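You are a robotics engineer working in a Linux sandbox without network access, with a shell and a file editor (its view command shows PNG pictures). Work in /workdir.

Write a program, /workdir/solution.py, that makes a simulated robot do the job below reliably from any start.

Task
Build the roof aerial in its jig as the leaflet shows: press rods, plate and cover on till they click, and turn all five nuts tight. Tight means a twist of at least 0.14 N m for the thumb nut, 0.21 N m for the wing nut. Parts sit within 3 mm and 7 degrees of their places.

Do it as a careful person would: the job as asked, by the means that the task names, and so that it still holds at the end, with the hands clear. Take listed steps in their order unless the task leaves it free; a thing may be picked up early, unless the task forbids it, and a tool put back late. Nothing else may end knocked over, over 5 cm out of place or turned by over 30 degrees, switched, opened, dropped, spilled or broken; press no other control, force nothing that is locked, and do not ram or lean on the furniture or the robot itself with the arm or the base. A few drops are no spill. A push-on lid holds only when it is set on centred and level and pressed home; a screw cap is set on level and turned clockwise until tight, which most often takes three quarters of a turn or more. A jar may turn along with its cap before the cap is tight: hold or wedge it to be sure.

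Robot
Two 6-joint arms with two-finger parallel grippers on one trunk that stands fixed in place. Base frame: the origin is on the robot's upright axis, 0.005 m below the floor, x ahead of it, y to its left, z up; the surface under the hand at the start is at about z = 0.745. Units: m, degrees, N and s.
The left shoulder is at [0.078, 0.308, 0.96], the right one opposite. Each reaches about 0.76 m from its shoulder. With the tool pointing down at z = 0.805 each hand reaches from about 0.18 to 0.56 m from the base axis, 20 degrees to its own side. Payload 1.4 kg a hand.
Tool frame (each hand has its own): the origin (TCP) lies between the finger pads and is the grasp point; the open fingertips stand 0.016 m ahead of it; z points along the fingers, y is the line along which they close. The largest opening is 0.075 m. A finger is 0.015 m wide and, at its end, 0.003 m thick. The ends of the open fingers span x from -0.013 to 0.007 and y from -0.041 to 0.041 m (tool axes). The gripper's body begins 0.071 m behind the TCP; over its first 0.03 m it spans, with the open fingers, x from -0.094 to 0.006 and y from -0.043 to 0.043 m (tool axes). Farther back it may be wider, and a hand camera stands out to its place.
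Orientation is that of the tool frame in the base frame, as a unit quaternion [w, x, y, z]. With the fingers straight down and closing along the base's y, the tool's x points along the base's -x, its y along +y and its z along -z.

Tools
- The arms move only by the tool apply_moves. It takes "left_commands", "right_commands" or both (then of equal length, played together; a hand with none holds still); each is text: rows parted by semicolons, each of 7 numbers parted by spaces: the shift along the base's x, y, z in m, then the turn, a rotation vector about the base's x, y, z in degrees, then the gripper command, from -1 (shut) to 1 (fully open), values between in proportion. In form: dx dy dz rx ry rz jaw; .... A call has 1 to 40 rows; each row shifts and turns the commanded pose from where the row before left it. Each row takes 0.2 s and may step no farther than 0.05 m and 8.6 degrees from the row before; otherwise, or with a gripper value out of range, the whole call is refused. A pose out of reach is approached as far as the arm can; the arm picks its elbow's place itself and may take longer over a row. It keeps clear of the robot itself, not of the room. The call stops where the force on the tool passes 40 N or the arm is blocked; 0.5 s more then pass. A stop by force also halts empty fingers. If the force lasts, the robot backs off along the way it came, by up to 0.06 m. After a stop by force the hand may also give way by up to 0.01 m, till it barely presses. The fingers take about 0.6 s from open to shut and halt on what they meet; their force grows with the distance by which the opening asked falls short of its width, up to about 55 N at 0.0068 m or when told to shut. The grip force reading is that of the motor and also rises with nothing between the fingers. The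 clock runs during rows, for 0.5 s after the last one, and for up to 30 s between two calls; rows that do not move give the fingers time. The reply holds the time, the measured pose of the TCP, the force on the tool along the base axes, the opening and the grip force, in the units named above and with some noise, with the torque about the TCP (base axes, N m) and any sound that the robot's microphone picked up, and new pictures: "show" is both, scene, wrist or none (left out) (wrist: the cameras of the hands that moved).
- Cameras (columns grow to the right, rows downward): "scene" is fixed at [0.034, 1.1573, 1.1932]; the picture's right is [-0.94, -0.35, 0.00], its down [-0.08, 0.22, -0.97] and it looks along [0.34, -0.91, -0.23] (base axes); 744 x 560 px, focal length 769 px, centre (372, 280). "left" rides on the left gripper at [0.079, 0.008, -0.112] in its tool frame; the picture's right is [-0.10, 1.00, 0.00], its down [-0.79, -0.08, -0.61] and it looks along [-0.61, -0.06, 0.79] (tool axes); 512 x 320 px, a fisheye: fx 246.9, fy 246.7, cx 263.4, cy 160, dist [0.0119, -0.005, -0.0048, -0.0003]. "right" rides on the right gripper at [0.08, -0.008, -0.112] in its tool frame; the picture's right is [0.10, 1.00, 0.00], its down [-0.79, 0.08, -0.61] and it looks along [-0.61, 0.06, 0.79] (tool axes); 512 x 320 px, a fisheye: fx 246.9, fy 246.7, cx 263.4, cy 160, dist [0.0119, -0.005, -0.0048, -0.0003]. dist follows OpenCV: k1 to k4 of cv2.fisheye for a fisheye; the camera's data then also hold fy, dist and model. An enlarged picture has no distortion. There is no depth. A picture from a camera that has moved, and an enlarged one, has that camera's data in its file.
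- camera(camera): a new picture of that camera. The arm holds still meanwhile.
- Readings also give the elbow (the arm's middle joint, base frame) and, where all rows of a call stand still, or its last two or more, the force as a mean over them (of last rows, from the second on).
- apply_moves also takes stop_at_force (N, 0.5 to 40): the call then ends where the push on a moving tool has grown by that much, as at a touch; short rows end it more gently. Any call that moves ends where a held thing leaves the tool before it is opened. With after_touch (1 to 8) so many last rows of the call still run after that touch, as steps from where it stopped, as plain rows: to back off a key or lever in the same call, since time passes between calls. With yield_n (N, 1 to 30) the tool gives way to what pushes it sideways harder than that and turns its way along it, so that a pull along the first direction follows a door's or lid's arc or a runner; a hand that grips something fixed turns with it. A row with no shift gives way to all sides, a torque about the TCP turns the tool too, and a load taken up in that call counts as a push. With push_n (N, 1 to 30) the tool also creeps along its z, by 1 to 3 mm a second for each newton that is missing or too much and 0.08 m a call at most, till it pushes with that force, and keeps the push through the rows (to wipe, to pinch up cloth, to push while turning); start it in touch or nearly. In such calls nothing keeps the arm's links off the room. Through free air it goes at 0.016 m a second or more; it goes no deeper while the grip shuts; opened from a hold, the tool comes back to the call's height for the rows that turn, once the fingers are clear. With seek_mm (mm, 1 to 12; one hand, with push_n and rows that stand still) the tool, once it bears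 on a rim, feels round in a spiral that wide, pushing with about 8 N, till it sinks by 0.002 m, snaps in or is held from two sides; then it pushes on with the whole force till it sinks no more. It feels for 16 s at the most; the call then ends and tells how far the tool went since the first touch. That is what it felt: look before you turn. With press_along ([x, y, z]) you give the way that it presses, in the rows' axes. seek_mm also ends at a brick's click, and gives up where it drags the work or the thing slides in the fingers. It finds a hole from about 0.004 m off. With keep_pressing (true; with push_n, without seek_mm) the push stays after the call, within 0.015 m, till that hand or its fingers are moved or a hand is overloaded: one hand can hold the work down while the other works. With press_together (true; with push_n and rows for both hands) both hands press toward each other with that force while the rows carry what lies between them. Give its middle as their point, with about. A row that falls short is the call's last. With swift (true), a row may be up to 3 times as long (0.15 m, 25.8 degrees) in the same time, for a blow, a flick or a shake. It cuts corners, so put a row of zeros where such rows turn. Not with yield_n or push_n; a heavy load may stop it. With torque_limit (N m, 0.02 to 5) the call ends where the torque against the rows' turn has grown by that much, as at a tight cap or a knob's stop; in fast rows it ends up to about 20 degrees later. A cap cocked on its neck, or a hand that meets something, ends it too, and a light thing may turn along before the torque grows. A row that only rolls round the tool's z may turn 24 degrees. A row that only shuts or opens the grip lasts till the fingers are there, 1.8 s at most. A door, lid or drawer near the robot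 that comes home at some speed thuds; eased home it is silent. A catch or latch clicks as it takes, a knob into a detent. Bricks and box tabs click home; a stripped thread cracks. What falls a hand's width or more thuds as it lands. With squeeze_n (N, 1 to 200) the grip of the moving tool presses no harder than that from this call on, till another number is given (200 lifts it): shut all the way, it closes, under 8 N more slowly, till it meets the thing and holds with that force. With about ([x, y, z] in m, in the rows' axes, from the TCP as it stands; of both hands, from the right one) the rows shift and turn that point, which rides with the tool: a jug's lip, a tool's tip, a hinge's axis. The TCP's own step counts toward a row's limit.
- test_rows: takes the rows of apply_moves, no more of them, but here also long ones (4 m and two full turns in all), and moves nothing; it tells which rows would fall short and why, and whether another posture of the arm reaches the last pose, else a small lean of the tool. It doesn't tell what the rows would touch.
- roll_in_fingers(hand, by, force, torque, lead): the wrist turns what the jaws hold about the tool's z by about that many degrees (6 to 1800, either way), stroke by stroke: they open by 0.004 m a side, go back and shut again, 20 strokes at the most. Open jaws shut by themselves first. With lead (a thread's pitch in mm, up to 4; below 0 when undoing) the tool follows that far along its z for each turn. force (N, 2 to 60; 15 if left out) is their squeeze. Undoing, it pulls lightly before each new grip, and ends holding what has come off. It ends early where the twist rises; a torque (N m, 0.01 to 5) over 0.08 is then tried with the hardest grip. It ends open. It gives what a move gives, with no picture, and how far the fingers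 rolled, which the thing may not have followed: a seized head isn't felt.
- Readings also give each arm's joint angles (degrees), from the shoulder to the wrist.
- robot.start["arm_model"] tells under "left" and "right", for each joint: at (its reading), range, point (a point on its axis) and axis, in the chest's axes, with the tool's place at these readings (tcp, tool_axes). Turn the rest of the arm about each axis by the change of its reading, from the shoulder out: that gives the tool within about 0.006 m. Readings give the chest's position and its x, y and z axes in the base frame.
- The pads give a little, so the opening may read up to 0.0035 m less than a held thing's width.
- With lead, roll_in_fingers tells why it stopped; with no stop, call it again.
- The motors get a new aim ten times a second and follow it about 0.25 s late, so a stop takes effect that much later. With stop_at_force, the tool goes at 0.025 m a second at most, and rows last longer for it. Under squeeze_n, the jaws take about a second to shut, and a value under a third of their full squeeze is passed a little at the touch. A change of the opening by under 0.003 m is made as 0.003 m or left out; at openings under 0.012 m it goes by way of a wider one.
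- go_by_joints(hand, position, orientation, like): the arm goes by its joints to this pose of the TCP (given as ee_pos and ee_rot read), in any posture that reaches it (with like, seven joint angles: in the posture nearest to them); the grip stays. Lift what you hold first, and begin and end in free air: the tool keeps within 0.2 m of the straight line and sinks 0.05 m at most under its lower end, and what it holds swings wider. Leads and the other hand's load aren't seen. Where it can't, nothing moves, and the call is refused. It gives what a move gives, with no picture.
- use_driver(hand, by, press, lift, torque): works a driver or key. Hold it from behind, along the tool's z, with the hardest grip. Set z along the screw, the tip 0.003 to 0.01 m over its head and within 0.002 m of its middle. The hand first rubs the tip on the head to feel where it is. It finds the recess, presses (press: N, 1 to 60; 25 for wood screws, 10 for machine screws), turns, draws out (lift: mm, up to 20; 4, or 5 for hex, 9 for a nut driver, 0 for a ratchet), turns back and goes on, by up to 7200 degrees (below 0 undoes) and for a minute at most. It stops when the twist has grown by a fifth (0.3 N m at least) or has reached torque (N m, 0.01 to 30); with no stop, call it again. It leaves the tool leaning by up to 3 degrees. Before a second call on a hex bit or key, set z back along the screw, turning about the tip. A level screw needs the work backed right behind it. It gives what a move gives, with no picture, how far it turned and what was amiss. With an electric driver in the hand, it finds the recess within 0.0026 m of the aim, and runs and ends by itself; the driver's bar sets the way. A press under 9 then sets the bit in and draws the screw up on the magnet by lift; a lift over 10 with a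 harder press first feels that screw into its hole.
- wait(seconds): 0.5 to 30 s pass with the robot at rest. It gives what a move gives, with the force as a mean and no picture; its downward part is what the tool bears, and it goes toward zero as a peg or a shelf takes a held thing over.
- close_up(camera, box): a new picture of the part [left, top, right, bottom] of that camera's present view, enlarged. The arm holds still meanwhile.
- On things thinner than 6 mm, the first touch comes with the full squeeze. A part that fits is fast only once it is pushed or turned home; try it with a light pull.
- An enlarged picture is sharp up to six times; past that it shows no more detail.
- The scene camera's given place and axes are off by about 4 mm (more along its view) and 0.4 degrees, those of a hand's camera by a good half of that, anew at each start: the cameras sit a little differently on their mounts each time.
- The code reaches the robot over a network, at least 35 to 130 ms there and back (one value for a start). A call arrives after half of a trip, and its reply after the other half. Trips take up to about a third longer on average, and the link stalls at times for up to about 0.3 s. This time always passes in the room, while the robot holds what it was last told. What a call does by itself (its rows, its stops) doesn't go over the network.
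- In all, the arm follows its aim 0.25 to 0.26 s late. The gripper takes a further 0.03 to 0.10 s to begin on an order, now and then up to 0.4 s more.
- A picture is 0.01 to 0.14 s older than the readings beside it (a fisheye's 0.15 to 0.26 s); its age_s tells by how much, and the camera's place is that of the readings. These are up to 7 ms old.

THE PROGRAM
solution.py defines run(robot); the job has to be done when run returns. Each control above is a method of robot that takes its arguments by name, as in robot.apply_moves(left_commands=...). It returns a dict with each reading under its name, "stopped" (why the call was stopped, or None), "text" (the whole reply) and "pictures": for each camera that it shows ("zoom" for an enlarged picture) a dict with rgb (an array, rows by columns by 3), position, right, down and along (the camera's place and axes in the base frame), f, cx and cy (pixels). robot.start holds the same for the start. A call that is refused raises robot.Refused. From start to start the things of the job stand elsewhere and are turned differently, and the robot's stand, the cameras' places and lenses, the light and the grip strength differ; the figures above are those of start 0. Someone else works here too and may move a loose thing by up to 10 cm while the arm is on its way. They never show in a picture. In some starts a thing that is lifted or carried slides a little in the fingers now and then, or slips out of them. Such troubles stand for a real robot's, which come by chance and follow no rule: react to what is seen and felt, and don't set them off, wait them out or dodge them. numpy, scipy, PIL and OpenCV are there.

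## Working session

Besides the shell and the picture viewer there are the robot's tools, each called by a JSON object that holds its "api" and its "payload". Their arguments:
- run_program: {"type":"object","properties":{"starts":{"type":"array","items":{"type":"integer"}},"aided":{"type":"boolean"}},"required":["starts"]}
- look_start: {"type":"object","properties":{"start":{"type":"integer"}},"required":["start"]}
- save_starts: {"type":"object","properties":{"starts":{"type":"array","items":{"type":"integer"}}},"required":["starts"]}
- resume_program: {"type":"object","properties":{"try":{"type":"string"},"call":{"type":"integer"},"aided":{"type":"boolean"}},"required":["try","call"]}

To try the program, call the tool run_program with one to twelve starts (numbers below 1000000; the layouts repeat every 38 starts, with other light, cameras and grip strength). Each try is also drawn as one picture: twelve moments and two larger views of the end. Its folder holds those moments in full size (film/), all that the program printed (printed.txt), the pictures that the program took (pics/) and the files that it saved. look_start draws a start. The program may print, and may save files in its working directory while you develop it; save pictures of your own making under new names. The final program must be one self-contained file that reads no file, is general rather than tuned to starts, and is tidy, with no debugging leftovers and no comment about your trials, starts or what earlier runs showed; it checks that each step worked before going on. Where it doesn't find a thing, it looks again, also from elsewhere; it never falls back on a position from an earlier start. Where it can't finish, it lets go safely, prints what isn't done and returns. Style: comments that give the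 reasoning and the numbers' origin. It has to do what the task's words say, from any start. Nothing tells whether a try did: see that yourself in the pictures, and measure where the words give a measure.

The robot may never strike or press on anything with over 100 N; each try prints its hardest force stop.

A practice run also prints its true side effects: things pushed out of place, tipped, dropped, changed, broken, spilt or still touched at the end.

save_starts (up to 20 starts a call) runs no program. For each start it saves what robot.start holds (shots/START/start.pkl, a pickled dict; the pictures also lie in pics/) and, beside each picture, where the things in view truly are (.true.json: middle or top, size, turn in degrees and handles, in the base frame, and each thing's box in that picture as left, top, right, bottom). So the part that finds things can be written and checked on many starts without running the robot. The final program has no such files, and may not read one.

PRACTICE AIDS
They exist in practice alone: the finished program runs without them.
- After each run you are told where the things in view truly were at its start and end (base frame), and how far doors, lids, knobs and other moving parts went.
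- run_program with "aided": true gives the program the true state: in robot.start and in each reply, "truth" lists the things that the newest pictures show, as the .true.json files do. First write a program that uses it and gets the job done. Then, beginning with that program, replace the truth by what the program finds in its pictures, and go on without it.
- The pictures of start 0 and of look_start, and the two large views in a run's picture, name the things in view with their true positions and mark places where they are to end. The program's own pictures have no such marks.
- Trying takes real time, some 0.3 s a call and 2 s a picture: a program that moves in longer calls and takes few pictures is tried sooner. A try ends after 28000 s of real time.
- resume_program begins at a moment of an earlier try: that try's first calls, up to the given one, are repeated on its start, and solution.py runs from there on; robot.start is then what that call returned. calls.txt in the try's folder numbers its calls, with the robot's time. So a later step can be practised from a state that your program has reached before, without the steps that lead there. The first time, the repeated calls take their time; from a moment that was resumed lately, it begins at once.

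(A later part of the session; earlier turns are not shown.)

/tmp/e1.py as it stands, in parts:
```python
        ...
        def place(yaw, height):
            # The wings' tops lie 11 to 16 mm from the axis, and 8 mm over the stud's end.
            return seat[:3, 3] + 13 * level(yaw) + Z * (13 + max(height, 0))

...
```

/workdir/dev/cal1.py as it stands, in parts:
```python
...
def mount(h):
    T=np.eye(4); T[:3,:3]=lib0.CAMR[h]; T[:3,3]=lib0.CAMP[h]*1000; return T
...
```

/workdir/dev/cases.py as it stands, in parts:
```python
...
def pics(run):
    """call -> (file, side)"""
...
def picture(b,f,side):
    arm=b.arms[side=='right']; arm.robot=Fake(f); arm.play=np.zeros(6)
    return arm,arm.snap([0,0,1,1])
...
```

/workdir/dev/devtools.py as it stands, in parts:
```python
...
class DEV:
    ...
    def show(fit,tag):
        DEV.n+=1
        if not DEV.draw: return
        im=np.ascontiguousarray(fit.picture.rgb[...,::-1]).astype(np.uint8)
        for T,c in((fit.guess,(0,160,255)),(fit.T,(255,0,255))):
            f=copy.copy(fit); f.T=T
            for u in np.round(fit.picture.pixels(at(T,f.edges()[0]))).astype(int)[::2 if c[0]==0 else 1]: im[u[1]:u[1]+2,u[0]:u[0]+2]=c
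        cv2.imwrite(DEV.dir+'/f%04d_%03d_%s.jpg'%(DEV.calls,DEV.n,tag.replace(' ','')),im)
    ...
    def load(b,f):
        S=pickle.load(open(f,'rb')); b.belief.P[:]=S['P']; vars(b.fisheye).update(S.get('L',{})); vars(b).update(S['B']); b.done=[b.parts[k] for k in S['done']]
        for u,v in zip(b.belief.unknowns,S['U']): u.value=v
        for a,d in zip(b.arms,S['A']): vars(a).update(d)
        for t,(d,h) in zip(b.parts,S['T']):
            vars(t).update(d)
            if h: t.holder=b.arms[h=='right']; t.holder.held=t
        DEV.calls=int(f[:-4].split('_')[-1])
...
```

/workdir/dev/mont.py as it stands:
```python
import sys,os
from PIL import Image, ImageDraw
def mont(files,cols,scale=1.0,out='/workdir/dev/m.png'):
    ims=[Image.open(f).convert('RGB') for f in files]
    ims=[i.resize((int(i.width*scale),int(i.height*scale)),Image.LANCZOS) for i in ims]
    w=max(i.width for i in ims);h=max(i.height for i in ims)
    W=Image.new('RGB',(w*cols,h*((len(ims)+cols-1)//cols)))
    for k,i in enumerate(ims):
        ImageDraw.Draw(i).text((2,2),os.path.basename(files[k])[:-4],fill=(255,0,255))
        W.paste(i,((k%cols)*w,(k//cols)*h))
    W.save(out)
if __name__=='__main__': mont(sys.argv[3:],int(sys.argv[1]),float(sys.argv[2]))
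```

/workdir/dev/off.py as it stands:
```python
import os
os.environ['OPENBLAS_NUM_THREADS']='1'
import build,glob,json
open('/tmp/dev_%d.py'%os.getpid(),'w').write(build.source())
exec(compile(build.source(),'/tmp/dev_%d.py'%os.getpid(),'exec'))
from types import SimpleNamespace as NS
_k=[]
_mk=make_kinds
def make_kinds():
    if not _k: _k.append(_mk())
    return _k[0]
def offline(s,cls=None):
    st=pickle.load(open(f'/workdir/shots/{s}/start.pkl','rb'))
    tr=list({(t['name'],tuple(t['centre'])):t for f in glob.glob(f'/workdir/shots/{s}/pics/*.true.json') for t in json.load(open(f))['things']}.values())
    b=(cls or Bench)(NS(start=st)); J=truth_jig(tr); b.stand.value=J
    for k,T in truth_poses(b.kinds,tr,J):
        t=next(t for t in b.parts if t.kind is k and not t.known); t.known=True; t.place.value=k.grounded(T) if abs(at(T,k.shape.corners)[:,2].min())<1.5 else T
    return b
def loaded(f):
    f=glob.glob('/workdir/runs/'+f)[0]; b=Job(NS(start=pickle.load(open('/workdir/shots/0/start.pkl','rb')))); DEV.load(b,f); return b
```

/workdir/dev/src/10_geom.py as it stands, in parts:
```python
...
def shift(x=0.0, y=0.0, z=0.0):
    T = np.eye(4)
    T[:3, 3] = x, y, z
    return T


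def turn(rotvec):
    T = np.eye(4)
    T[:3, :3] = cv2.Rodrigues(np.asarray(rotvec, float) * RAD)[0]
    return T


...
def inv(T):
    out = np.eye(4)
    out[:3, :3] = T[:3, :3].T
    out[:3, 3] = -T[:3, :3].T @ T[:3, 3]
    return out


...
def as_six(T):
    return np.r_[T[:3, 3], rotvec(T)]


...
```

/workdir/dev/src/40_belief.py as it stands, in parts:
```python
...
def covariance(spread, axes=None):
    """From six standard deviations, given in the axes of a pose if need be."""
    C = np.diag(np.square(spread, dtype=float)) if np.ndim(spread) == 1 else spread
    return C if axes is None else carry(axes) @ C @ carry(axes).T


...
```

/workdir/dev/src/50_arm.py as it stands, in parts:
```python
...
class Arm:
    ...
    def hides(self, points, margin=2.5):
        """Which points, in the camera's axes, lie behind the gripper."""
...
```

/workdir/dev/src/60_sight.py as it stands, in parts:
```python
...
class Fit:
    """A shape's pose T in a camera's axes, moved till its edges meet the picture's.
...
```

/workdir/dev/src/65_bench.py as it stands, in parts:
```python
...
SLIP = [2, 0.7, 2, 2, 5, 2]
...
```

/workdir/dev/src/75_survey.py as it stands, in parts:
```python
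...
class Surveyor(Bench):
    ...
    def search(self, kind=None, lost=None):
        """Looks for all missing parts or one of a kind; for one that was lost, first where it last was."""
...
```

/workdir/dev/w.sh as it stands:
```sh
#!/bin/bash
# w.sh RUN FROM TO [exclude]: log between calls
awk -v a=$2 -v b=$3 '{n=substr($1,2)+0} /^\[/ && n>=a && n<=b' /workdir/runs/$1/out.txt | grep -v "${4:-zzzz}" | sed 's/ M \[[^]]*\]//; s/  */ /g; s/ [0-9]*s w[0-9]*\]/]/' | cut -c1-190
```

```bash
cd /workdir/runs && cat 05[0-3]_*/out.txt 04[5-9]_*/out.txt | grep " held sc" | python -c "
import sys,re,collections,numpy as np
D=collections.defaultdict(list)
for l in sys.stdin:
    m=re.search(r'fit +\d+ +[lr] +(.*?) +held sc +([\d.]+) +len +(\d+)',l)
    if m: D[m[1]].append(float(m[2]))
for k,v in D.items(): print(k.ljust(12),len(v),np.percentile(v,[0,1,2,5,10,25,50,90]).round(2))
"; grep -H " held sc" 05[0-3]_*/out.txt 04[5-9]_*/out.txt | awk '{for(i=1;i<=NF;i++) if($i=="sc") s=$(i+1); if ($NF!="None" && $NF>6) print}' | sed 's/  */ /g; s/\/out.txt:/ /; s/ [0-9]*s w[0-9]*\]/]/' | cut -c1-150 | head -40
```

```text
short rod    218 [0.68 0.69 0.72 0.73 0.75 0.78 0.79 0.81]
medium rod   302 [0.69 0.71 0.72 0.73 0.74 0.76 0.78 0.8 ]
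thumb nut    267 [0.55 0.58 0.59 0.61 0.63 0.65 0.7  0.78]
long rod     217 [0.64 0.69 0.71 0.72 0.73 0.76 0.78 0.8 ]
wing nut     508 [0.   0.   0.59 0.66 0.68 0.71 0.73 0.76]
plate        103 [0.27 0.46 0.76 0.77 0.78 0.8  0.81 0.83]
dipole       84 [0.64 0.65 0.66 0.67 0.69 0.71 0.74 0.76]
balun        92 [0.67 0.69 0.69 0.7  0.7  0.72 0.74 0.77]
cover        128 [0.57 0.69 0.71 0.74 0.76 0.78 0.8  0.81]
reflector    83 [0.64 0.65 0.65 0.66 0.67 0.69 0.71 0.76]
washer       103 [0.   0.   0.02 0.55 0.64 0.7  0.75 0.78]
saddle       94 [0.44 0.46 0.47 0.49 0.5  0.77 0.79 0.81]
strap        78 [0.3  0.58 0.69 0.73 0.75 0.77 0.79 0.82]
050_start40 [761] fit 358 r reflector held sc 0.71 len 410 d [ 0. 4.4 -1.9] [-5.9 0.1 0.6] sur 25.31
050_start41 [621] fit 298 r cover held sc 0.79 len 264 d [ 0.7 0.1 -0.8] [ 0.6 -3.5 -0.4] sur 11.65
050_start49 [678] fit 286 l balun held sc 0.67 len 265 d [-0. 1.7 -0.5] [-6.4 -0.1 0.1] sur 10.03
050_start49 [680] fit 290 l balun held sc 0.72 len 261 d [-0. -1.4 0.2] [5.8 0. 0.1] sur 8.33
050_start56 [933] fit 429 r strap held sc 0.77 len 302 d [ 1.5 0.5 -1.2] [ 0.4 -6.7 -1.5] sur 16.64
053_start80 [838] fit 409 r saddle held sc 0.44 len 281 d [ 0.9 3.1 -2.8] [-9.4 -1.1 -1.1] sur 18.42
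053_start80 [840] fit 411 r saddle held sc 0.5 len 287 d [ 0.1 1.1 -1.9] [-7.3 -1.3 -0.4] sur 6.68
053_start95 [270] fit 122 l medium rod held sc 0.75 len 228 d [-0. 0.4 -2.3] [ 2.5 -0.1 -0. ] sur 8.7
053_start95 [528] fit 223 l balun held sc 0.7 len 261 d [ 0. 1.9 -0.5] [-7.3 0. 0.3] sur 11.07
053_start95 [530] fit 227 l balun held sc 0.71 len 259 d [ 0. -1.6 0.1] [ 7.5 0. -0.2] sur 9.62
046_start6 [294] fit 142 l cover held sc 0.79 len 300 d [ 2.5 -4.7 1. ] [ 1.4 -7.2 1.9] sur 7.27
046_start7 [339] fit 150 l long rod held sc 0.79 len 161 d [ 2.1 -0.4 -0.8] [-0.1 -9.5 -0.6] sur 7.81
047_start47 [520] fit 230 r dipole held sc 0.7 len 333 d [-0.6 -0.9 -1.6] [ 0.5 2.7 -0.9] sur 7.19
047_start47 [732] fit 346 r reflector held sc 0.71 len 420 d [-0.2 1.7 -1.1] [-2.3 -0. 0.5] sur 11.14
047_start54 [451] fit 185 l long rod held sc 0.74 len 132 d [ 3.2 0.1 -0.3] [ 0.2 -14.1 0.4] sur 6.43
047_start54 [455] fit 191 l long rod held sc 0.69 len 89 d [ 3.1 -0. -1.7] [ -0. -10.9 0.5] sur 16.08
```

```bash
cd /workdir/dev && cat > t76.py <<'E'
from cases import *
run='053_start80'
b=loaded(run+'/state_x*'); DEV.dir='/tmp/o'; os.makedirs('/tmp/o',exist_ok=True)
P=pics(run)
arm=b.arms[1]; t=arm.held
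print(as_six(t.place.value))
def fit_at(call,T,spread):
    a,pic=picture(b,*P[call])
    guess=inv(a.mount.value)@T
    t0=time.time()
    f=Fit(pic,t.shape,guess,covariance(spread,inv(T)@shift(0,0,10)),lambda p:~a.hides(p)).best()
    DEV.calls=call; DEV.show(f,'s')
    H=a.mount.value@f.T
    print(call,round(f.score,2),round(f.length),as_six(inv(shift(0,0,10))@H@inv(T)@shift(0,0,10)),round(time.time()-t0,1))
    return H
T=t.place.value
best=None
for a in (-30,-20,-10,0,10,20,30):
    H=fit_at(836,shift(0,0,10)@turn(Y*a)@shift(0,0,-10)@T,np.array(SLIP)*2); print('   ',as_six(H))
E
python t76.py
```

```text
[ 17.    1.1  23.6 174.1  -0.   31.7]
836 0.5 268 [-3.4 -0.6 -8.8  1.6 27.7  1. ] 0.1
    [ 13.1   0.2  15.5 175.2   0.2  35.6]
836 0.81 312 [-5.5 -0.5  1.1  2.5 40.4  0.8] 0.1
    [ 15.2   0.3  17.9 179.5   0.7   0.3]
836 0.81 312 [-5.5 -0.5  1.1  2.5 30.4  0.6] 0.1
    [ 15.2   0.3  18.  179.5   0.7   0.3]
836 0.81 312 [-5.5 -0.5  1.1  2.5 20.5  0.4] 0.1
    [ 15.2   0.3  18.  179.5   0.7   0.3]
836 0.81 312 [-5.5 -0.5  1.1  2.5 10.5  0.1] 0.1
    [ 15.2   0.3  18.  179.5   0.7   0.3]
836 0.81 312 [-5.5 -0.5  1.1  2.5  0.5 -0.1] 0.1
    [ 15.2   0.3  18.  179.5   0.6   0.3]
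836 0.81 312 [-5.5 -0.5  1.1  2.5 -9.5 -0.3] 0.1
    [ 15.2   0.3  18.  179.5   0.6   0.2]
```

```bash
cd /workdir/dev && cat >> t76.py <<'E'
print()
for c in (838,840):
  for k in (1,2,3,4):
    H2=fit_at(c,H,np.array(SLIP)*k)
E
python t76.py | tail -9
```

```text
838 0.44 280 [ 3.9  0.4 -0.1 -0.9 -9.4  0.8] 0.0
838 0.77 268 [ -2.2   0.3   9.6  -2.1 -32.   -0.1] 0.1
838 0.78 270 [ -2.3   0.1   9.8  -3.8 -32.   -0.1] 0.1
838 0.77 270 [ -2.3   0.1   9.9  -4.  -32.   -0.1] 0.1
840 0.47 278 [  3.1   0.4   1.   -0.9 -10.7   0.7] 0.0
840 0.78 268 [ -2.2   0.2   9.7  -2.4 -32.1  -0. ] 0.1
840 0.78 270 [ -2.3   0.2   9.7  -2.8 -32.   -0.1] 0.1
840 0.78 270 [ -2.3   0.2   9.8  -3.2 -32.   -0.1] 0.1
```

```bash
cd /workdir/dev && cat src/70_plan*
```

```text
# ----------------------------------------------------------------------------
# Choosing arms and grips. A part that lies on its side or too far off is first
# set down on the mat, once or twice, till one grip suits both it and its seat.
# ----------------------------------------------------------------------------

STANDOFF = 38  # mm short of a grip, from where the camera sees the part past the fingers
Move = namedtuple("Move", "arm grip target final")


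class Planner:
    """Plans for one part. The parts of the coming steps count as standing in their seats."""

    def __init__(self, bench, thing, seats=(), coming=()):
        self.bench, self.thing, self.seats, self.coming = bench, thing, list(seats), coming
        self.cloud = np.vstack([bench.cloud(but=thing)] + [at(s.seat, bench.kinds[s.kind].shape.cloud) for s in coming])
        self.grips = list(thing.kind.grips)

    def opening(self, arm, P, grip):
        """How wide to open round the part at pose P, and a cost for how tight it is there."""
        bench, T = self.bench, P @ grip.T
        floor, cloud = 0, self.cloud[norm(self.cloud - T[:3, 3], axis=1) < 230]
        if at(P, self.thing.shape.corners)[:, 2].min() < -2:
            # Past the mat's edge a part lies lower, and there so may the fingers.
            floor = min(0, at(P, self.thing.shape.middle)[2] - 8)
            ground = T[:3, 3] * [1, 1, 0] + np.mgrid[-50:51:2, -50:51:2, 0:1].reshape(3, -1).T
            cloud = np.r_[cloud, ground[over_mat(ground, 4)]]
        back = T @ shift(0, 0, -STANDOFF)
        spare = min(bench.elbow_room(arm, W, self.cloud) for W in (T, back))
        if spare > 0:
            shut = bench.clearance(T, grip.width, cloud, floor)
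            if shut > 0 and bench.clearance(back, grip.width + 14, cloud, floor) > 3:
                for side, cost in ((7, 0), (4.5, 0.15), (3, 0.5)):
                    room = min(shut, bench.clearance(T, grip.width + 2 * side, cloud, floor))
                    if room > (0 if side == 3 else min(shut - 0.3, 1.5)):
                        cost += 0.5 * np.exp(-room / 1.5) + np.exp(-spare / 8)
                        return min(grip.width + 2 * side, WIDEST), cost
        return grip.width + 6, np.inf

    def pick_cost(self, arm, grip):
        """A cost for how tight it is to grip the part where it lies, infinite if it couldn't be drawn away."""
        P = self.thing.pose()
        cost = self.opening(arm, P, grip)[1]
        free = np.isfinite(cost) and self.bench.way_out(P @ grip.T, grip.width, self.cloud, self.thing, -0.5)
        return cost if free else np.inf

    def costs(self, poses, allowed=True):
        """By pose of the part, arm and grip: how awkward it is for the arm alone."""
        grips = np.array([g.T for g in self.grips])
        own = np.array([g.cost for g in self.grips])
        table = np.full((len(poses), 2, len(grips)), np.inf, np.float32)
        hands = np.array([at(g.T, hand_points(round(g.width) + 5)) for g in self.grips])
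        above = {}
        for row, P in zip(table, poses):
            key = tuple(P[2].round(3))
            if key not in above:
                floor = min(0, at(P, self.thing.shape.corners)[:, 2].min())
                above[key] = np.flatnonzero(((hands @ P[2, :3]).min(1) + P[2, 3] > floor) & allowed)
            T = P @ grips[above[key]]
            raised = shift(0, 0, STANDOFF) @ T @ shift(0, 0, -8)
            lean = np.arccos(-T[:, 2, 2].clip(-1, 1)) / RAD
            # What has gone wrong once is done a little differently the next time.
            stale = sum(0.5 * np.exp(-(((T - W) / [0.7, 0.7, 0.7, 25]) ** 2).sum((1, 2))) for W in self.bench.tried)
            for cells, arm in zip(row, self.bench.arms):
                cells[above[key]] = (0.5 + stale + own[above[key]] / 2 + (lean / 55) ** 2 + lean / 200
                                     + np.maximum(self.bench.reach_cost(arm, T),
                                                  self.bench.reach_cost(arm, raised)))
        return table.reshape(len(poses), -1)

    def odd_grips(self, draws=300000):
        """Grips that reach the part as it lies, for when none of the usual ones does.

        Some are the usual ones, turned and shifted a little; the others are drawn wholly at random.
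        """
        P, kind = self.thing.pose(), self.thing.kind
        random = np.random.default_rng(len(self.bench.eyes))
        varied = []
        for k in random.integers(len(kind.grips), size=draws // 10):
            grip, (yaw, *jitter) = kind.grips[k], random.uniform(-1, 1, 7) * [15 * kind.is_round, 1, 0, 1, 7, 5, 0]
            T = turn(Z * yaw) @ grip.T @ shift(0, 0, 12) @ nudge(np.array(jitter)) @ shift(0, 0, -12)
            varied.append(Grip(T, grip.width, grip.cost + 0.3 + abs(jitter[3]) / 5))
        T = np.tile(np.eye(4), (draws, 1, 1))
        T[:, :3, :3] = Rotation.random(draws, random).as_matrix()
        on_blade = random.uniform([-5, 0, 7], [4, 0, 13.5], (draws, 3))
        T[:, :3, 3] = random.choice(kind.shape.cloud, draws) - np.einsum("nij,nj->ni", T[:, :3, :3], on_blade)
        T = T[((P @ T)[:, 2, :3] @ PALM.corners.T).min(1) + (P @ T)[:, 2, 3] > 5]
        for arm in self.bench.arms:
            strain = self.bench.reach_cost(arm, P @ [grip.T for grip in varied])
            for grips in (map(kind.closed, itertools.compress(varied, np.isfinite(strain))),
                          map(kind.holding, T[np.isfinite(self.bench.reach_cost(arm, P @ T))][:6000])):
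                grips = sorted(filter(None, grips), key=lambda grip: grip.cost)
                yield from itertools.islice((g for g in grips if np.isfinite(self.pick_cost(arm, g))), 60)

    def spots(self, odd_rests=()):
        """Poses in which the part may be let go on the mat, and for each the one it then takes."""
        bench, kind = self.bench, self.thing.kind
        pitch, corner = 5, -MAT - 150
        cells = np.mgrid[corner[0]:-corner[0]:pitch, corner[1]:-corner[1]:pitch].transpose(1, 2, 0)
        free = KDTree(np.r_[self.cloud, bench.rests][:, :2]).query(cells)[0]
        free = np.minimum(free, (MAT - abs(cells)).min(2) + 20)
        grid = cells[::2, ::2][(abs(cells[::2, ::2]) < MAT - 20).all(2)]
        # A hand is freest 370 mm from its shoulder, and away from the trunk.
        strain = [(abs(norm(grid - arm.stand()[:2, 3], axis=1) - 370) - 40).clip(0) for arm in bench.arms]
        strain = np.array(strain + [np.maximum(*strain)]) + (300 - at(bench.stand.value, grid @ np.eye(2, 3))[:, 0]).clip(0)
        poses, becomes = [], []
        rests = kind.rests if self.thing.holder or self.thing.pose()[2, 2] < 0.9 else kind.rests[:1]
        for yaw, (k, rest) in itertools.product(range(0, 360, 30), enumerate([*rests, *odd_rests])):
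            ground = turn(Z * yaw) @ shift(*-at(rest, kind.shape.middle) * [1, 1, 0])
            outline = thinned(at(ground @ rest, kind.shape.cloud)[:, :2], 10)
            room = free[tuple(((grid[:, None] + outline - corner) / pitch).round().astype(int).T)].min(0)
            chosen = set()
            for merit in np.where(room > 12, room.clip(None, 50) - 0.2 * strain, -np.inf):
                for _ in range(4):
                    chosen |= {merit.argmax()} if np.isfinite(merit.max()) else set()
                    merit[norm(grid - grid[merit.argmax()], axis=1) < 70] = -np.inf
            for spot, lying in itertools.product(grid[list(chosen)], [rest] + kind.leanings * (k == 0)):
                becomes.append(len(poses) if lying is rest else becomes[-1])
                poses.append(shift(*spot) @ ground @ lying)
        return poses, becomes

    def route(self, spots=(), becomes=(), early=False):
        """The cost and the first move of the cheapest way to a seat.

        If early, that move is made before the coming steps, and so ends on the mat.
        Nearness to other things is slow to check, so that is done only along the way
        that looks cheapest, till one stands up to it.
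        """
        thing, count = self.thing, len(self.grips)
        poses = [thing.pose(), *self.seats, *spots]
        first = 1 + len(self.seats)
        table = np.vstack([self.costs(poses[:1]), self.costs(self.seats, np.array([g.fits for g in self.grips]))]
                          + ([self.costs(spots)] if spots else []))
        becomes = np.r_[np.arange(first), np.array(becomes, int) + first]
        for row in np.flatnonzero(becomes != np.arange(len(poses))):
            table[row] += 0.25 + (angle(poses[row][:3, 2], Z) / 40) ** 4
        for row in range(first, len(poses)):
            table[row] += sum(norm((poses[row] - end)[:2, 3]) for end in poses[:2]) / 3000
        checked = np.zeros(table.shape, bool)
        useful = np.flatnonzero(np.isfinite(table[1:]).any(0))
        if not len(useful):
            return np.inf, None
        table, checked = table[:, useful], checked[:, useful]

        now = Planner(self.bench, thing) if early else self

        def hold(column):
            side, index = divmod(useful[column], count)
            return self.bench.arms[side], self.grips[index]

        for _ in range(2000):
            # togo[k]: the cost from each pose to a seat in at most k moves.
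            togo, held = [np.where((np.arange(len(poses)) < first) & (np.arange(len(poses)) > 0), 0, np.inf)], []
            for k in range(4 if spots else 1):
                if early and k == 3:
                    togo[-1][:first] = np.inf
                open_rows = np.isfinite(togo[-1][becomes])
                held.append((table[open_rows] + togo[-1][becomes][open_rows, None].astype(np.float32)).min(0))
                togo.append(np.minimum(togo[-1], (table + held[-1]).min(1)))
                cost, togo[-1][0] = togo[-1][0], np.inf
            if not np.isfinite(cost):
                break
            row, cells = 0, []
            for after, carrying in zip(togo[-2::-1], held[::-1]):
                columns = np.argsort(table[row] + carrying)[:4]
                cells += [(row, c) for c in columns[::-1]]
                row = (table[:, columns[0]] + after[becomes]).argmin()
                cells.append((row, columns[0]))
                if row < first:
                    break
                row = becomes[row]
            if all(checked[cell] for cell in cells):
                row, column = cells[min(4, len(useful))]
                return cost, Move(*hold(column), poses[row], row < first)
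            for row, column in cells:
                if not checked[row, column] and np.isfinite(table[row, column]):
                    arm, grip = hold(column)
                    table[row, column] += self.opening(arm, poses[row], grip)[1] if row else now.pick_cost(arm, grip)
                    if 0 < row < first:
                        # Over its seat, the part has to be in the camera's sight.
                        P = shift(0, 0, 12) @ poses[row]
                        table[row, column] += 4 * self.bench.screened(arm, P @ grip.T, at(P, thing.shape.middle), thing) ** 2
                checked[row, column] = True
        return np.inf, None

    def nearest_spot(self):
        """The handiest pose on the mat for the part as it is held."""
        arm = self.thing.holder
        grip = Grip(inv(self.thing.place.value), arm.gap + 1, 0)
        self.grips = [grip]
        spots, _ = self.spots()
        # If the fingers reach below it, it has to fall the last bit.
        for height in (0, 4, 8, 16):
            poses = shift(0, 0, height) @ spots
            costs = self.costs(poses)[:, self.bench.arms.index(arm)]
            for k in np.argsort(costs)[:np.isfinite(costs).sum()]:
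                if np.isfinite(self.opening(arm, poses[k], grip)[1]):
                    return poses[k]
        raise GiveUp("no room to put down the " + self.thing.kind.name)

    def pushes(self):
        """Shifts by which the part can slide to more open ground, the best first."""
        thing, merits = self.thing, {}
        own, others, ground = at(thing.pose(), thing.shape.cloud), KDTree(self.cloud), KDTree(self.cloud[:, :2])
        least = min(others.query(own)[0].min(), 2)
        for a in range(0, 360, 15):
            for far in range(0, 90, 4):
                moved = own + far * level(a)
                if far > 4 and (others.query(moved)[0].min() < least or (abs(moved.mean(0)[:2]) > MAT - 20).any()):
                    break
                room = ground.query(moved[:, :2])[0].clip(0, 30)
                strain = min(abs(norm(moved.mean(0)[:2] - arm.stand()[:2, 3]) - 370) for arm in self.bench.arms)
                merits[a, far] = room.mean() + room.min() - (strain / 45) ** 2 - far / 10
        return [far * level(a) for a, far in sorted(merits, key=merits.get, reverse=True)
                if far % 12 == 0 and merits[a, far] > merits[0, 0] + 2]

    def next_push(self):
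        """An arm, a pose of its shut fingers behind the part, and the shift that pushes that into the open."""
        bench, own = self.bench, at(self.thing.pose(), self.thing.shape.cloud)
        cloud = self.cloud[norm(self.cloud - self.thing.middle(), axis=1) < 330]
        # The shut fingers just pass between two rods: edge on, in the very middle, and not right down.
        angles = itertools.chain(itertools.product(range(0, 360, 15), range(-45, 46, 15), range(-60, 61, 20), [0]),
                                 itertools.product((0, 180), range(-40, 41, 10), range(-12, 13, 2), (-6, -3, 0, 3, 6)))
        turns = np.array([shift(0, aside) @ turn(Z * yaw) @ turn(Y * (180 + pitch)) @ turn(X * roll)
                          @ shift(0, 0, -FINGERTIP) for yaw, pitch, roll, aside in angles])
        turns[:, 2, 3] = own[:, 2].min() - (turns[:, 2, :3] @ hand_points(0)[hand_points(0)[:, 2] > 0].T).min(1)
        awkward = 2 * turns[:, 2, 2] + abs(turns[:, 1] @ [0, 0, FINGERTIP, 1]) / 6
        for (share, least), way in itertools.product(((0.3, 1), (0.65, -0.6)), self.pushes()):
            middle, ahead = np.r_[self.thing.middle()[:2], share * min(np.ptp(own[:, 2]), 14)], unit(way)
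            astern = (own - middle)[abs((own - middle) @ np.cross(Z, ahead)) < 8] @ ahead
            poses = shift(*middle + ahead * (astern.min(initial=0) - 9)) @ turns
            costs = np.array([bench.reach_cost(arm, poses) + bench.reach_cost(arm, shift(*way) @ poses)
                              for arm in bench.arms]) + awkward
            for side, k in sorted(np.argwhere(np.isfinite(costs)), key=lambda cell: costs[tuple(cell)]):
                arm, T = bench.arms[side], poses[k]
                sweep = [shift(*way * t) @ T for t in (0, 1, 0.5, 0.25, 0.75)] + [T @ shift(0, 0, -15)]
                if (all(bench.clearance(W, 0, points, -1) > least for points in (cloud[::15], cloud) for W in sweep)
                        and bench.clearance(T, 0, own, -99) > 1
                        and all(bench.elbow_room(arm, W, cloud) > 0 for W in sweep[:2])):
                    return arm, T, way
        raise Mishap("no finger reaches it")

    def next_move(self, early=False):
        cost, move = (np.inf, None) if early else self.route()
        # Two moves cost about 3 at the least.
        if cost > 3.5:
            cost, move = self.route(*self.spots(), early)
            if not move and not self.thing.holder and (early or not self.coming):
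                self.grips += Planner(self.bench, self.thing).odd_grips()
                # Some of these can only put the part down the same way up as it lies now.
                as_it_lies = self.thing.kind.grounded(turn(rotvec(self.thing.pose())))
                cost, move = self.route(*self.spots([as_it_lies]), early)
        DEV.plan(self, cost, move)  #dev
        return cost, move
```

```bash
cd /workdir/dev && ./w.sh 053_start38 160 206 "swing" | cut -c1-160; ls ../runs/053_start38 | grep -E "^f01[6-9]|^f020"
```

```text
[161] fit 90 l short rod sc 0.63 len 127 d [ 3.1 2.6 -1.2] [ 0. -0.1 -0. ] sur 2.89
[164] settle 2 [-0.2 -0.4 -1.3]
[168] settle 2 [ 3.2 -1.3 6. ]
[169] gap 0.0 8.39 41.6
[171] MISHAP the fingers missed it
[171] plan short rod 24.5 left via [203.5 298. 7.9] -> [-86. 155.1 8. ] up 90 90 w 6.94 tip [ 0.7 64.1 18.4] lean 50 50
[173] fit 91 l short rod sc 0.71 len 87 d [-1.9 1.4 -0.7] [ 0.1 0.1 -4.6] sur 1.44
[175] settle 1 [-0.4 0.9 -2.2]
[178] settle 2 [-0.2 -0.4 -0.1]
[179] gap 0.0 6.94 42.6
[181] MISHAP the fingers missed it
[181] plan short rod 24.45 left via [202.4 299.8 7.9] -> [-104.4 205. 8. ] up 90 90 w 8.09 tip [ 0.3 -54. 19. ] lean 42 42
[183] fit 92 l short rod sc 0.76 len 137 d [-0.4 -1.5 -0.7] [-0.2 0.3 -1.6] sur 1.19
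[184] settle 0 [ 0.2 -0.4 0.8]
[186] settle 1 [-0. 0.4 0.3]
[187] gap 0.0 8.09 42.5
[189] MISHAP the fingers missed it
[189] plan short rod 24.86 left via [202.4 298.7 7.8] -> [-104.1 205. 8. ] up 90 90 w 8.09 tip [ 0.3 -54. 19. ] lean 42 42
[191] fit 93 l short rod sc 0.76 len 141 d [0.3 1.3 1.1] [ 0.2 -0. 4.3] sur 1.93
[192] settle 0 [-0.3 -0.2 -0.2]
[193] settle 0 [-0.3 1.1 0.7]
[194] gap 0.0 8.09 42.8
[196] MISHAP the fingers missed it
[196] plan short rod 24.48 left via [202.2 299.1 8. ] -> [-131.5 170.7 8. ] up 90 90 w 6.91 tip [ -0.7 -61.4 18.7] lean 54 54
[198] fit 94 l short rod sc 0.69 len 278 d [ 0.3 0.5 -1.7] [0.1 0.3 1.8] sur 2.23
[202] settle 3 [-0.9 -0.6 -1.5]
[204] settle 1 [-0.2 0.2 -0.4]
[205] gap 6.3 6.91 54.9
[205] lift [0. 0. 3.] [ 0. 0. 41.]
f0161_090_shortrod.jpg
f0173_091_shortrod.jpg
f0183_092_shortrod.jpg
f0191_093_shortrod.jpg
f0198_094_shortrod.jpg
f0207_095_shortrod.jpg
f0209_096_shortrod.jpg
```

```bash
cd /workdir/dev && ./w.sh 053_start38 150 161 | cut -c1-160;  ./w.sh 053_start38 205 210 | cut -c1-160; R=/workdir/runs/053_start38; python mont.py 3 0.8 $R/f0161* $R/f0173* $R/f0183* $R/f0191* $R/f0198* $R/f0207*; python - <<'E'
import pickle,numpy as np
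np.set_printoptions(precision=1,suppress=True,linewidth=200)
L=pickle.load(open('/workdir/runs/053_start38/log.pkl','rb'))[0]
for e in L:
    if e['call'] in(168,178,186,193,204): print(e['call'],e['n'],e['goal'],e['q'])
E
```

```text
[151] settle 1 [-0.7 -0.3 0.6]
[155] !! apply_moves ['heard: snap']
[155] pressed 13 ['snap'] [-2.9 0.3 -4.5] [-1.5, 2.1, 11.1]
[157] lift [0. 0. 3.] [ 0. 0. 41.]
[159] fit 88 l jig sc 0.73 len 296 d [ 0.1 -0.2 -0.4] [-0. -0.1 0. ] sur 0.61
[159] fit 89 l short rod sc 0.77 len 265 d [ 0. 0.1 -1.2] [0.3 0.2 0. ] sur 0.47
[159] end [-0.1 -0.4 0.9 -0.2 0.7 -0.1]
[159] DONE short rod [0.3 0.9 0.8]
[159] STEP 1 short rod
[159] plan short rod 23.93 left via [202.2 298. 8. ] -> [-116. 165.1 8. ] up 90 90 w 8.39 tip [ 1.4 50.3 20.3] lean 42 42
[159] swing left 2 22
[161] fit 90 l short rod sc 0.63 len 127 d [ 3.1 2.6 -1.2] [ 0. -0.1 -0. ] sur 2.89
[205] gap 6.3 6.91 54.9
[205] lift [0. 0. 3.] [ 0. 0. 41.]
[207] fit 95 l short rod held sc 0.68 len 235 d [ 0.2 0.4 -0.3] [ 0.4 0.2 -0.3] sur 1.23
[207] swing left 4 22
[209] fit 96 l short rod held sc 0.69 len 234 d [ 0.1 0. -0.1] [-0. -0. -0.2] sur 0.29
168 2 [  -7.2   84.2   27.6   32.4  -20.8 -113.5] [  -7.2   84.    27.2   32.   -20.9 -113.6]
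178 2 [-10.8  78.3  46.2   7.   -4.7 -88.7] [-10.9  78.3  46.2   7.2  -4.7 -88.6]
186 2 [-11.5  72.5  52.4  15.1  -9.1  81.6] [-11.5  72.4  52.5  15.   -9.2  81.6]
193 4 [-12.4  72.   53.2  14.3  -5.5  85.4] [-12.3  71.9  53.1  14.7  -5.5  85.2]
204 2 [-13.1  69.2  64.    2.4 -32.1 -94.2] [-13.2  69.2  64.    2.5 -31.9 -94.2]
```

View /workdir/dev/m.png

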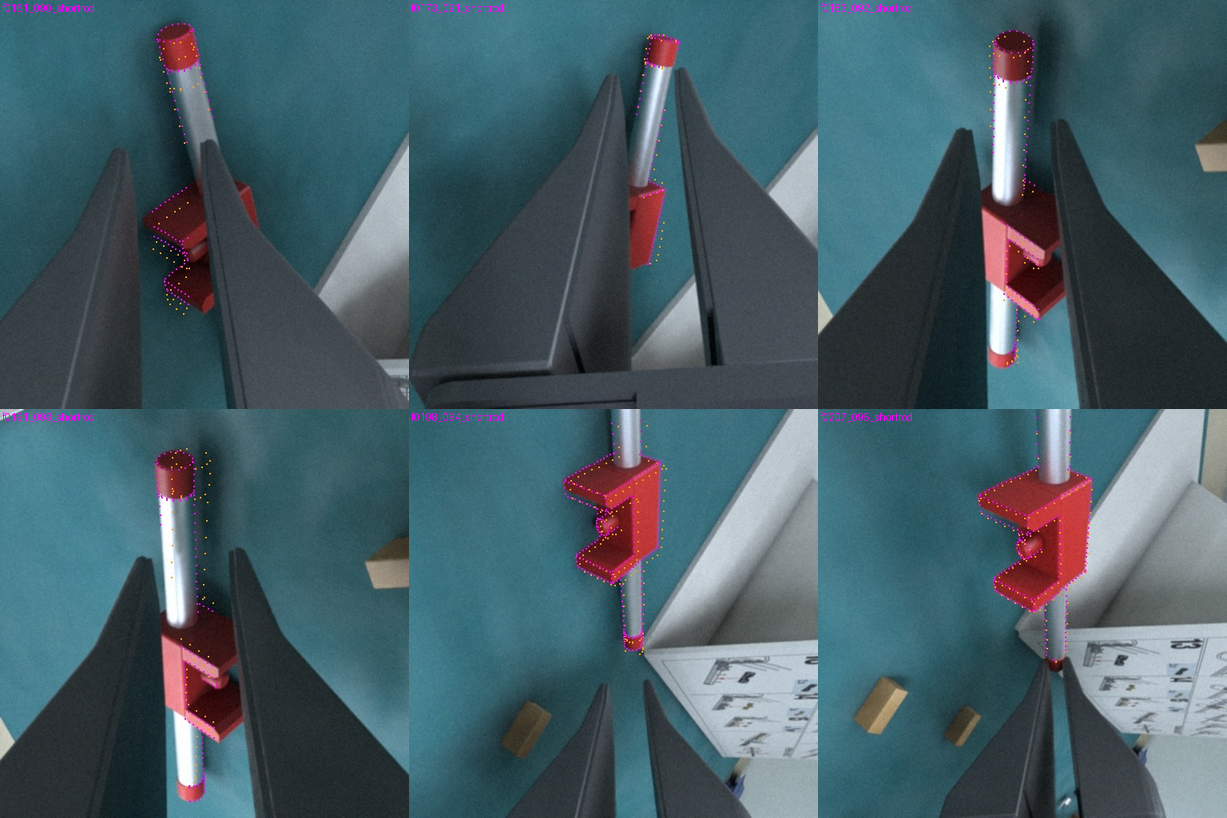

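```bash
cd /workdir/dev && grep -n "STEP 14\|STEP 15\|STEP 1[89]" ../runs/053_start92/out.txt; A=$(grep "STEP 14" ../runs/053_start92/out.txt | tr -d '[' | awk '{print $1}'); ./w.sh 053_start92 $A 900 "swing\|settle\|jig sc\|reflector sc\|dipole sc\|plate sc" | cut -c1-130 | head -70
```

```text
781:[728 990s w2017] STEP 14 washer
920:[881 1170s w2562] STEP 15 wing nut
1021:[962 1282s w2767] STEP 18 wing nut
1079:[1004 1338s w2904] STEP 19 wing nut
[728] fit 327 r jig sc 0.74 len 222 d [-0.3 0.7 -0.1] [ 0. -0. 0.] sur 1.34
[728] fit 328 r reflector sc 0.74 len 512 d [ 0.5 -0.2 -1.4] [0. 0.2 0.9] sur 0.69
[728] end [ 0.3 -1. -0.5 -0.2 0.2 0.9]
[728] DONE reflector [1. 0.5 1. ]
[728] STEP 14 washer
[728] plan washer 1.99 right final [ -79.1 -154.4 8.1] -> [ 0. -142.1 52. ] up 0 0 w 23.2 tip [ 0. 1. -0.8] lean 20 20
[730] fit 329 r washer sc 0.83 len 135 d [-0.2 0. 1.7] [-0.5 -0.1 -0.2] sur 1.12
[734] gap 20.9 23.2 49.9
[734] lift [0. 0. 3.] [ 0. 0. 41.]
[736] fit 330 r washer held sc 0.75 len 89 d [ 0.1 -0.1 2. ] [ 0.4 0.9 -0.1] sur 1.58
[738] fit 331 r jig sc 0.78 len 95 d [-0.2 0.3 -0.1] [ 0. 0. -0.] sur 0.55
[738] fit 332 r reflector sc 0.68 len 323 d [-0.3 -0.6 0.1] [ 0.1 -0.1 0.2] sur 1.5
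[738] fit 333 r washer held sc 0.76 len 89 d [-0. 0.2 0.6] [-1.2 0.1 0. ] sur 0.77
[740] fit 334 r jig sc 0.79 len 114 d [ 1.2 -0.2 0.3] [-0. -0. 0.1] sur 2.42
[740] fit 335 r reflector sc 0.65 len 292 d [ 1.2 -0.4 -0.4] [ 0. -0. -0.] sur 4.23
[740] fit 336 r washer held sc 0.78 len 89 d [ 0.1 -0. -0. ] [-1.8 0.1 -0. ] sur 0.74
[740] seen [-1.5 0.5 19.2 -0.4 0.2 -0. ] F [2.5, -0.6, 0.3] gap 20.9
[746] sink 10 [-1.3 -0.4 9.2 -0.1 0. -0. ] F [-2.6, 0.9, 0.4] gap 20.9
[747] sink 1 [ 0.4 -0.5 5.1 -0.1 -0. 0. ] F [1.9, 0.9, 1.9] gap 20.9
[748] sink -0 [ 0.5 -0.4 4.8 -0. -0.1 0. ] F [0.0, -0.9, 2.8] gap 20.9
[751] fit 337 r jig sc 0.78 len 95 d [ 0.1 -0.4 0. ] [-0. -0. -0.] sur 0.94
[751] fit 338 r reflector sc 0.64 len 301 d [ 0.3 -0. -0.2] [ 0. 0. -0.1] sur 0.86
[751] fit 339 r washer held sc 0.75 len 89 d [ 0. 0. -0.] [-1.7 0. -0. ] sur 0.72
[751] seen [-0.2 -0.3 17.9 -0.2 0. -0. ] F [2.1, 0.6, -0.1] gap 20.9
[752] sink 10 [-0.4 -1. 7.8 -0.4 0.2 -0. ] F [0.6, -0.1, 0.0] gap 20.9
[753] sink 1 [ 0.4 -0.3 5.2 -0.1 -0.1 0.1] F [-1.0, -0.9, 3.1] gap 20.9
[754] sink -0 [ 0.4 -0. 5. -0. -0.1 0.1] F [1.8, 0.4, 2.8] gap 20.9
[757] fit 340 r jig sc 0.77 len 96 d [-0.4 0.2 -0.1] [ 0. -0. -0.1] sur 1.02
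[757] fit 341 r reflector sc 0.65 len 296 d [-0.3 0.3 -0.4] [-0.1 0.1 -0.1] sur 1.53
[757] fit 342 r washer held sc 0.77 len 89 d [ 0. -0. -0.] [-1.5 0. -0. ] sur 0.59
[757] seen [-0.3 -0.6 18.6 -0.2 0.2 0.1] F [1.9, -0.1, -0.2] gap 20.9
[760] sink 10 [-0.7 -0.9 8.4 -0.3 0.1 0. ] F [2.2, 0.3, -0.9] gap 20.9
[761] sink 1 [ 0.2 -0.4 5.1 -0.1 0.1 0. ] F [-0.3, 0.3, 2.5] gap 20.9
[762] sink -0 [ 0.5 -0.4 5. -0.1 -0.1 -0. ] F [0.1, -0.6, 2.3] gap 20.9
[765] fit 343 r jig sc 0.76 len 94 d [-0.2 0.2 -0. ] [ 0. -0.1 -0.1] sur 0.94
[765] fit 344 r reflector sc 0.69 len 299 d [-0.1 0.5 -0.1] [ 0. 0.1 -0.3] sur 1.86
[765] fit 345 r washer held sc 0.77 len 89 d [ 0. -0.1 -0.2] [-1.8 -0. -0. ] sur 0.77
[765] seen [-0.1 -0.2 16.6 -0.3 0.3 0. ] F [-0.1, -0.3, -0.5] gap 20.9
[770] sink 10 [ 0. -1.1 9. -0.4 0.2 0. ] F [1.1, 0.2, -0.3] gap 20.9
[771] sink 1 [ 0.6 -0.3 5.4 -0.1 0.1 0. ] F [-0.9, -0.3, 2.3] gap 20.9
[772] sink -0 [ 0.4 1. 5.2 0.3 -0.1 0. ] F [1.1, 0.4, 2.2] gap 20.9
[775] fit 346 r jig sc 0.76 len 96 d [ 0.2 -0.1 0. ] [ 0. -0.1 -0. ] sur 0.9
[775] fit 347 r reflector sc 0.7 len 298 d [-0.1 0.3 0.2] [-0. -0. -0.2] sur 1.34
[775] fit 348 r washer held sc 0.77 len 89 d [ 0. -0. 0.1] [-1.6 0. -0. ] sur 0.62
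[775] seen [-0.8 -0.8 17.1 -0.2 0.3 -0. ] F [-1.8, -0.9, 0.1] gap 20.9
[781] sink 10 [-0.3 2.2 13.3 0. -0.3 0.2] F [3.1, 0.7, 3.1] gap 20.9
[782] sink 8 [-0.1 2.3 12.8 0.3 -0.2 0.1] F [2.3, 0.0, 2.9] gap 20.9
[785] fit 349 r jig sc 0.76 len 96 d [ 0.1 -0.2 -0.1] [ 0. -0.1 -0. ] sur 1.0
[785] fit 350 r reflector sc 0.72 len 304 d [-0.1 0.3 0.1] [-0.2 -0. -0.3] sur 1.64
[785] fit 351 r washer held sc 0.77 len 89 d [0. 0. 0.] [-1.3 -0. -0.1] sur 0.54
[785] seen [-0.7 -0.1 19.6 -0. 0. 0.3] F [1.6, 1.6, 0.0] gap 20.9
[789] sink 10 [-0.5 -1. 7.8 -0. 0.4 -0.3] F [0.7, 2.5, 0.2] gap 20.9
[790] sink 1 [-0.3 -1. 5.1 0. 0. -0.1] F [0.0, 1.0, 1.8] gap 20.9
[791] sink -0 [-0.2 -1. 5.1 0. -0. -0.1] F [0.0, 0.2, 2.9] gap 20.9
[794] fit 352 r jig sc 0.76 len 113 d [-0. 0.1 0. ] [ 0. -0.1 -0.1] sur 1.08
[794] fit 353 r reflector sc 0.68 len 293 d [-0.1 0.4 -0. ] [-0.2 -0. -0.1] sur 1.51
[794] fit 354 r washer held sc 0.78 len 92 d [0. 0. 0.1] [-1.5 0. -0. ] sur 0.61
[794] seen [-1.5 -0.6 17.1 -0. 0.4 -0.1] F [0.0, -0.2, -0.4] gap 20.9
[800] sink 10 [ 0.3 1.1 13.2 -0. -0.2 0.1] F [0.1, -0.2, 2.4] gap 20.9
[801] sink 8 [ 1.1 1. 12.6 0. -0.4 0.1] F [-2.1, 0.6, 1.2] gap 20.9
[802] sink 1 [ 2.5 3.3 12.5 0.9 -0.7 0.1] F [-1.9, 0.1, 3.9] gap 20.9
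[803] sink -0 [ 2.5 3.1 12. 1. -0.7 -0. ] F [-1.2, -0.7, 5.8] gap 20.9
[806] fit 355 r jig sc 0.77 len 96 d [ 0.1 1.3 -0.2] [ 0. -0. -0.] sur 2.56
[806] fit 356 r reflector sc 0.71 len 291 d [-0.2 1. 0.2] [-0.2 0. 0. ] sur 2.95
[806] fit 357 r washer held sc 0.79 len 92 d [-0. 0.1 0.2] [-1.1 0. -0. ] sur 0.5
[806] seen [-0.6 -0.8 18. 0.1 0.1 -0.2] F [0.3, 0.7, -0.3] gap 20.9
[809] sink 10 [-2. 0. 13.1 0. 0.3 -0.1] F [-2.8, -0.5, 1.9] gap 20.9
[810] sink 8 [-1.8 -0.1 12.9 -0. 0.2 -0.2] F [-1.6, 0.3, 2.3] gap 20.9
[813] fit 358 r jig sc 0.76 len 91 d [-0. -1.1 -0. ] [-0. -0.1 -0. ] sur 2.46
[813] fit 359 r reflector sc 0.68 len 302 d [ 0.1 -0.3 -0.4] [ 0.1 0.1 -0. ] sur 1.29
```

```bash
cd /workdir/dev && ./w.sh 053_start92 849 881 "swing\|settle\|jig sc\|reflector sc\|dipole sc\|plate sc" | cut -c1-130; R=/workdir/runs/053_start92; python mont.py 3 1 $R/f0730_329* $R/f0740_336* $R/f0794_354*; grep -n -i "washer" src/*.py
```

```text
[849] MISHAP it doesn't go on
[851] fit 370 r washer held sc 0.69 len 89 d [ 0. -0.1 0.6] [-1.4 0.3 0. ] sur 0.94
[854] down [ 0.9 -0.4 0.7 0. 0. 0.1] F [0.1, 0.6, -0.7] gap 20.9
[857] fit 371 r washer sc 0.83 len 133 d [ 0.4 -1.4 -0.1] [ 0. 0. -0.3] sur 0.69
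[857] plan washer 3.05 right final [-144.6 -399.3 -0. ] -> [ 0. -142.1 52. ] up 0 0 w 23.14 tip [0. 0. 0.8] lean 0 0
[859] fit 372 r washer sc 0.83 len 142 d [1.8 0.4 0.2] [-0. -0. -0.1] sur 2.39
[865] gap 21.6 23.14 50.3
[865] lift [0. 0. 3.] [ 0. 0. 41.]
[867] fit 373 r washer held sc 0.65 len 91 d [ 0.1 -0.1 -0.2] [-0.3 0. -0.1] sur 0.25
[869] fit 374 r jig sc 0.64 len 69 d [-1.2 -0. -0.9] [ 0.1 -0.1 -0.1] sur 1.43
[869] fit 375 r reflector sc 0.68 len 382 d [-0.4 0.6 0.3] [-0. -0.6 -0.9] sur 4.24
[869] fit 376 r washer held sc 0.67 len 91 d [ 0. -0.2 -0.3] [-0.1 0.1 -0. ] sur 0.41
[871] fit 377 r jig sc 0.59 len 34 d [ 0.4 -0.2 0. ] [-0. -0. 0.] sur 0.86
[871] fit 378 r reflector sc 0.65 len 295 d [-0.1 0.3 0.3] [ 0. -0.5 -0.6] sur 3.62
[871] fit 379 r washer held sc 0.66 len 81 d [-0. 0.1 0.1] [0.2 0.1 0. ] sur 0.23
[871] seen [-0.9 0.2 17.7 -0. 0.4 -0. ] F [1.1, 1.5, -0.9] gap 21.6
[877] sink 10 [-0. -0.9 8.3 -0. -0. -0.2] F [2.8, 0.9, 0.1] gap 21.6
[878] sink 1 [-0.8 -1.6 -0. -0.3 0.3 -0.2] F [-1.6, 0.1, 1.0] gap 21.6
[879] lift [0. 0. 3.] [ 0. 0. 41.]
[881] fit 380 r jig sc 0.68 len 76 d [-1.4 -0.8 -0.6] [ 0. -0. -0.] sur 1.94
[881] fit 381 r reflector sc 0.69 len 350 d [-0.4 0.2 -0.3] [-0. -0.3 -0.6] sur 2.65
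[881] fit 382 r washer sc 0.82 len 116 d [-0.4 0. -0.7] [ 0.2 -0.2 0. ] sur 0.5
[881] end [-0.6 -1.3 -0.7 -0.1 -0. -0.1]
[881] DONE washer [1.5 0.7 0.1]
[881] STEP 15 wing nut
[881] plan wing nut 1.3 right final [ -64.7 -219.2 0. ] -> [ 0. -142.1 62. ] up 0 0 w 32.6 tip [ 0. -0.7 10.1] lean 10 10
[881] plan wing nut 1.31 right final [-142.5 -148.3 0. ] -> [ 0. -142.1 62. ] up 0 0 w 32.6 tip [ 0. -0.7 10.1] lean 10 10
[881] plan wing nut 1.34 right final [-132.5 -189. 0. ] -> [ 0. -142.1 62. ] up 0 0 w 32.6 tip [ 0. -0.7 10.1] lean 10 10
src/25_parts.py:35:    step("washer", 0, SHORT_STUD, 4, 0, 15),
src/25_parts.py:119:def washer_shape():
src/55_kinds.py:58:        self.is_rod, self.is_round = name.endswith("rod"), name.endswith(("nut", "washer"))
src/55_kinds.py:74:                    for tilt in range(0, {"washer": 60, "cover": 90, "wing nut": 135}.get(self.name, 180) + 1, 15)
src/55_kinds.py:154:        Kind("washer", washer_shape(), GREY, 360,
```

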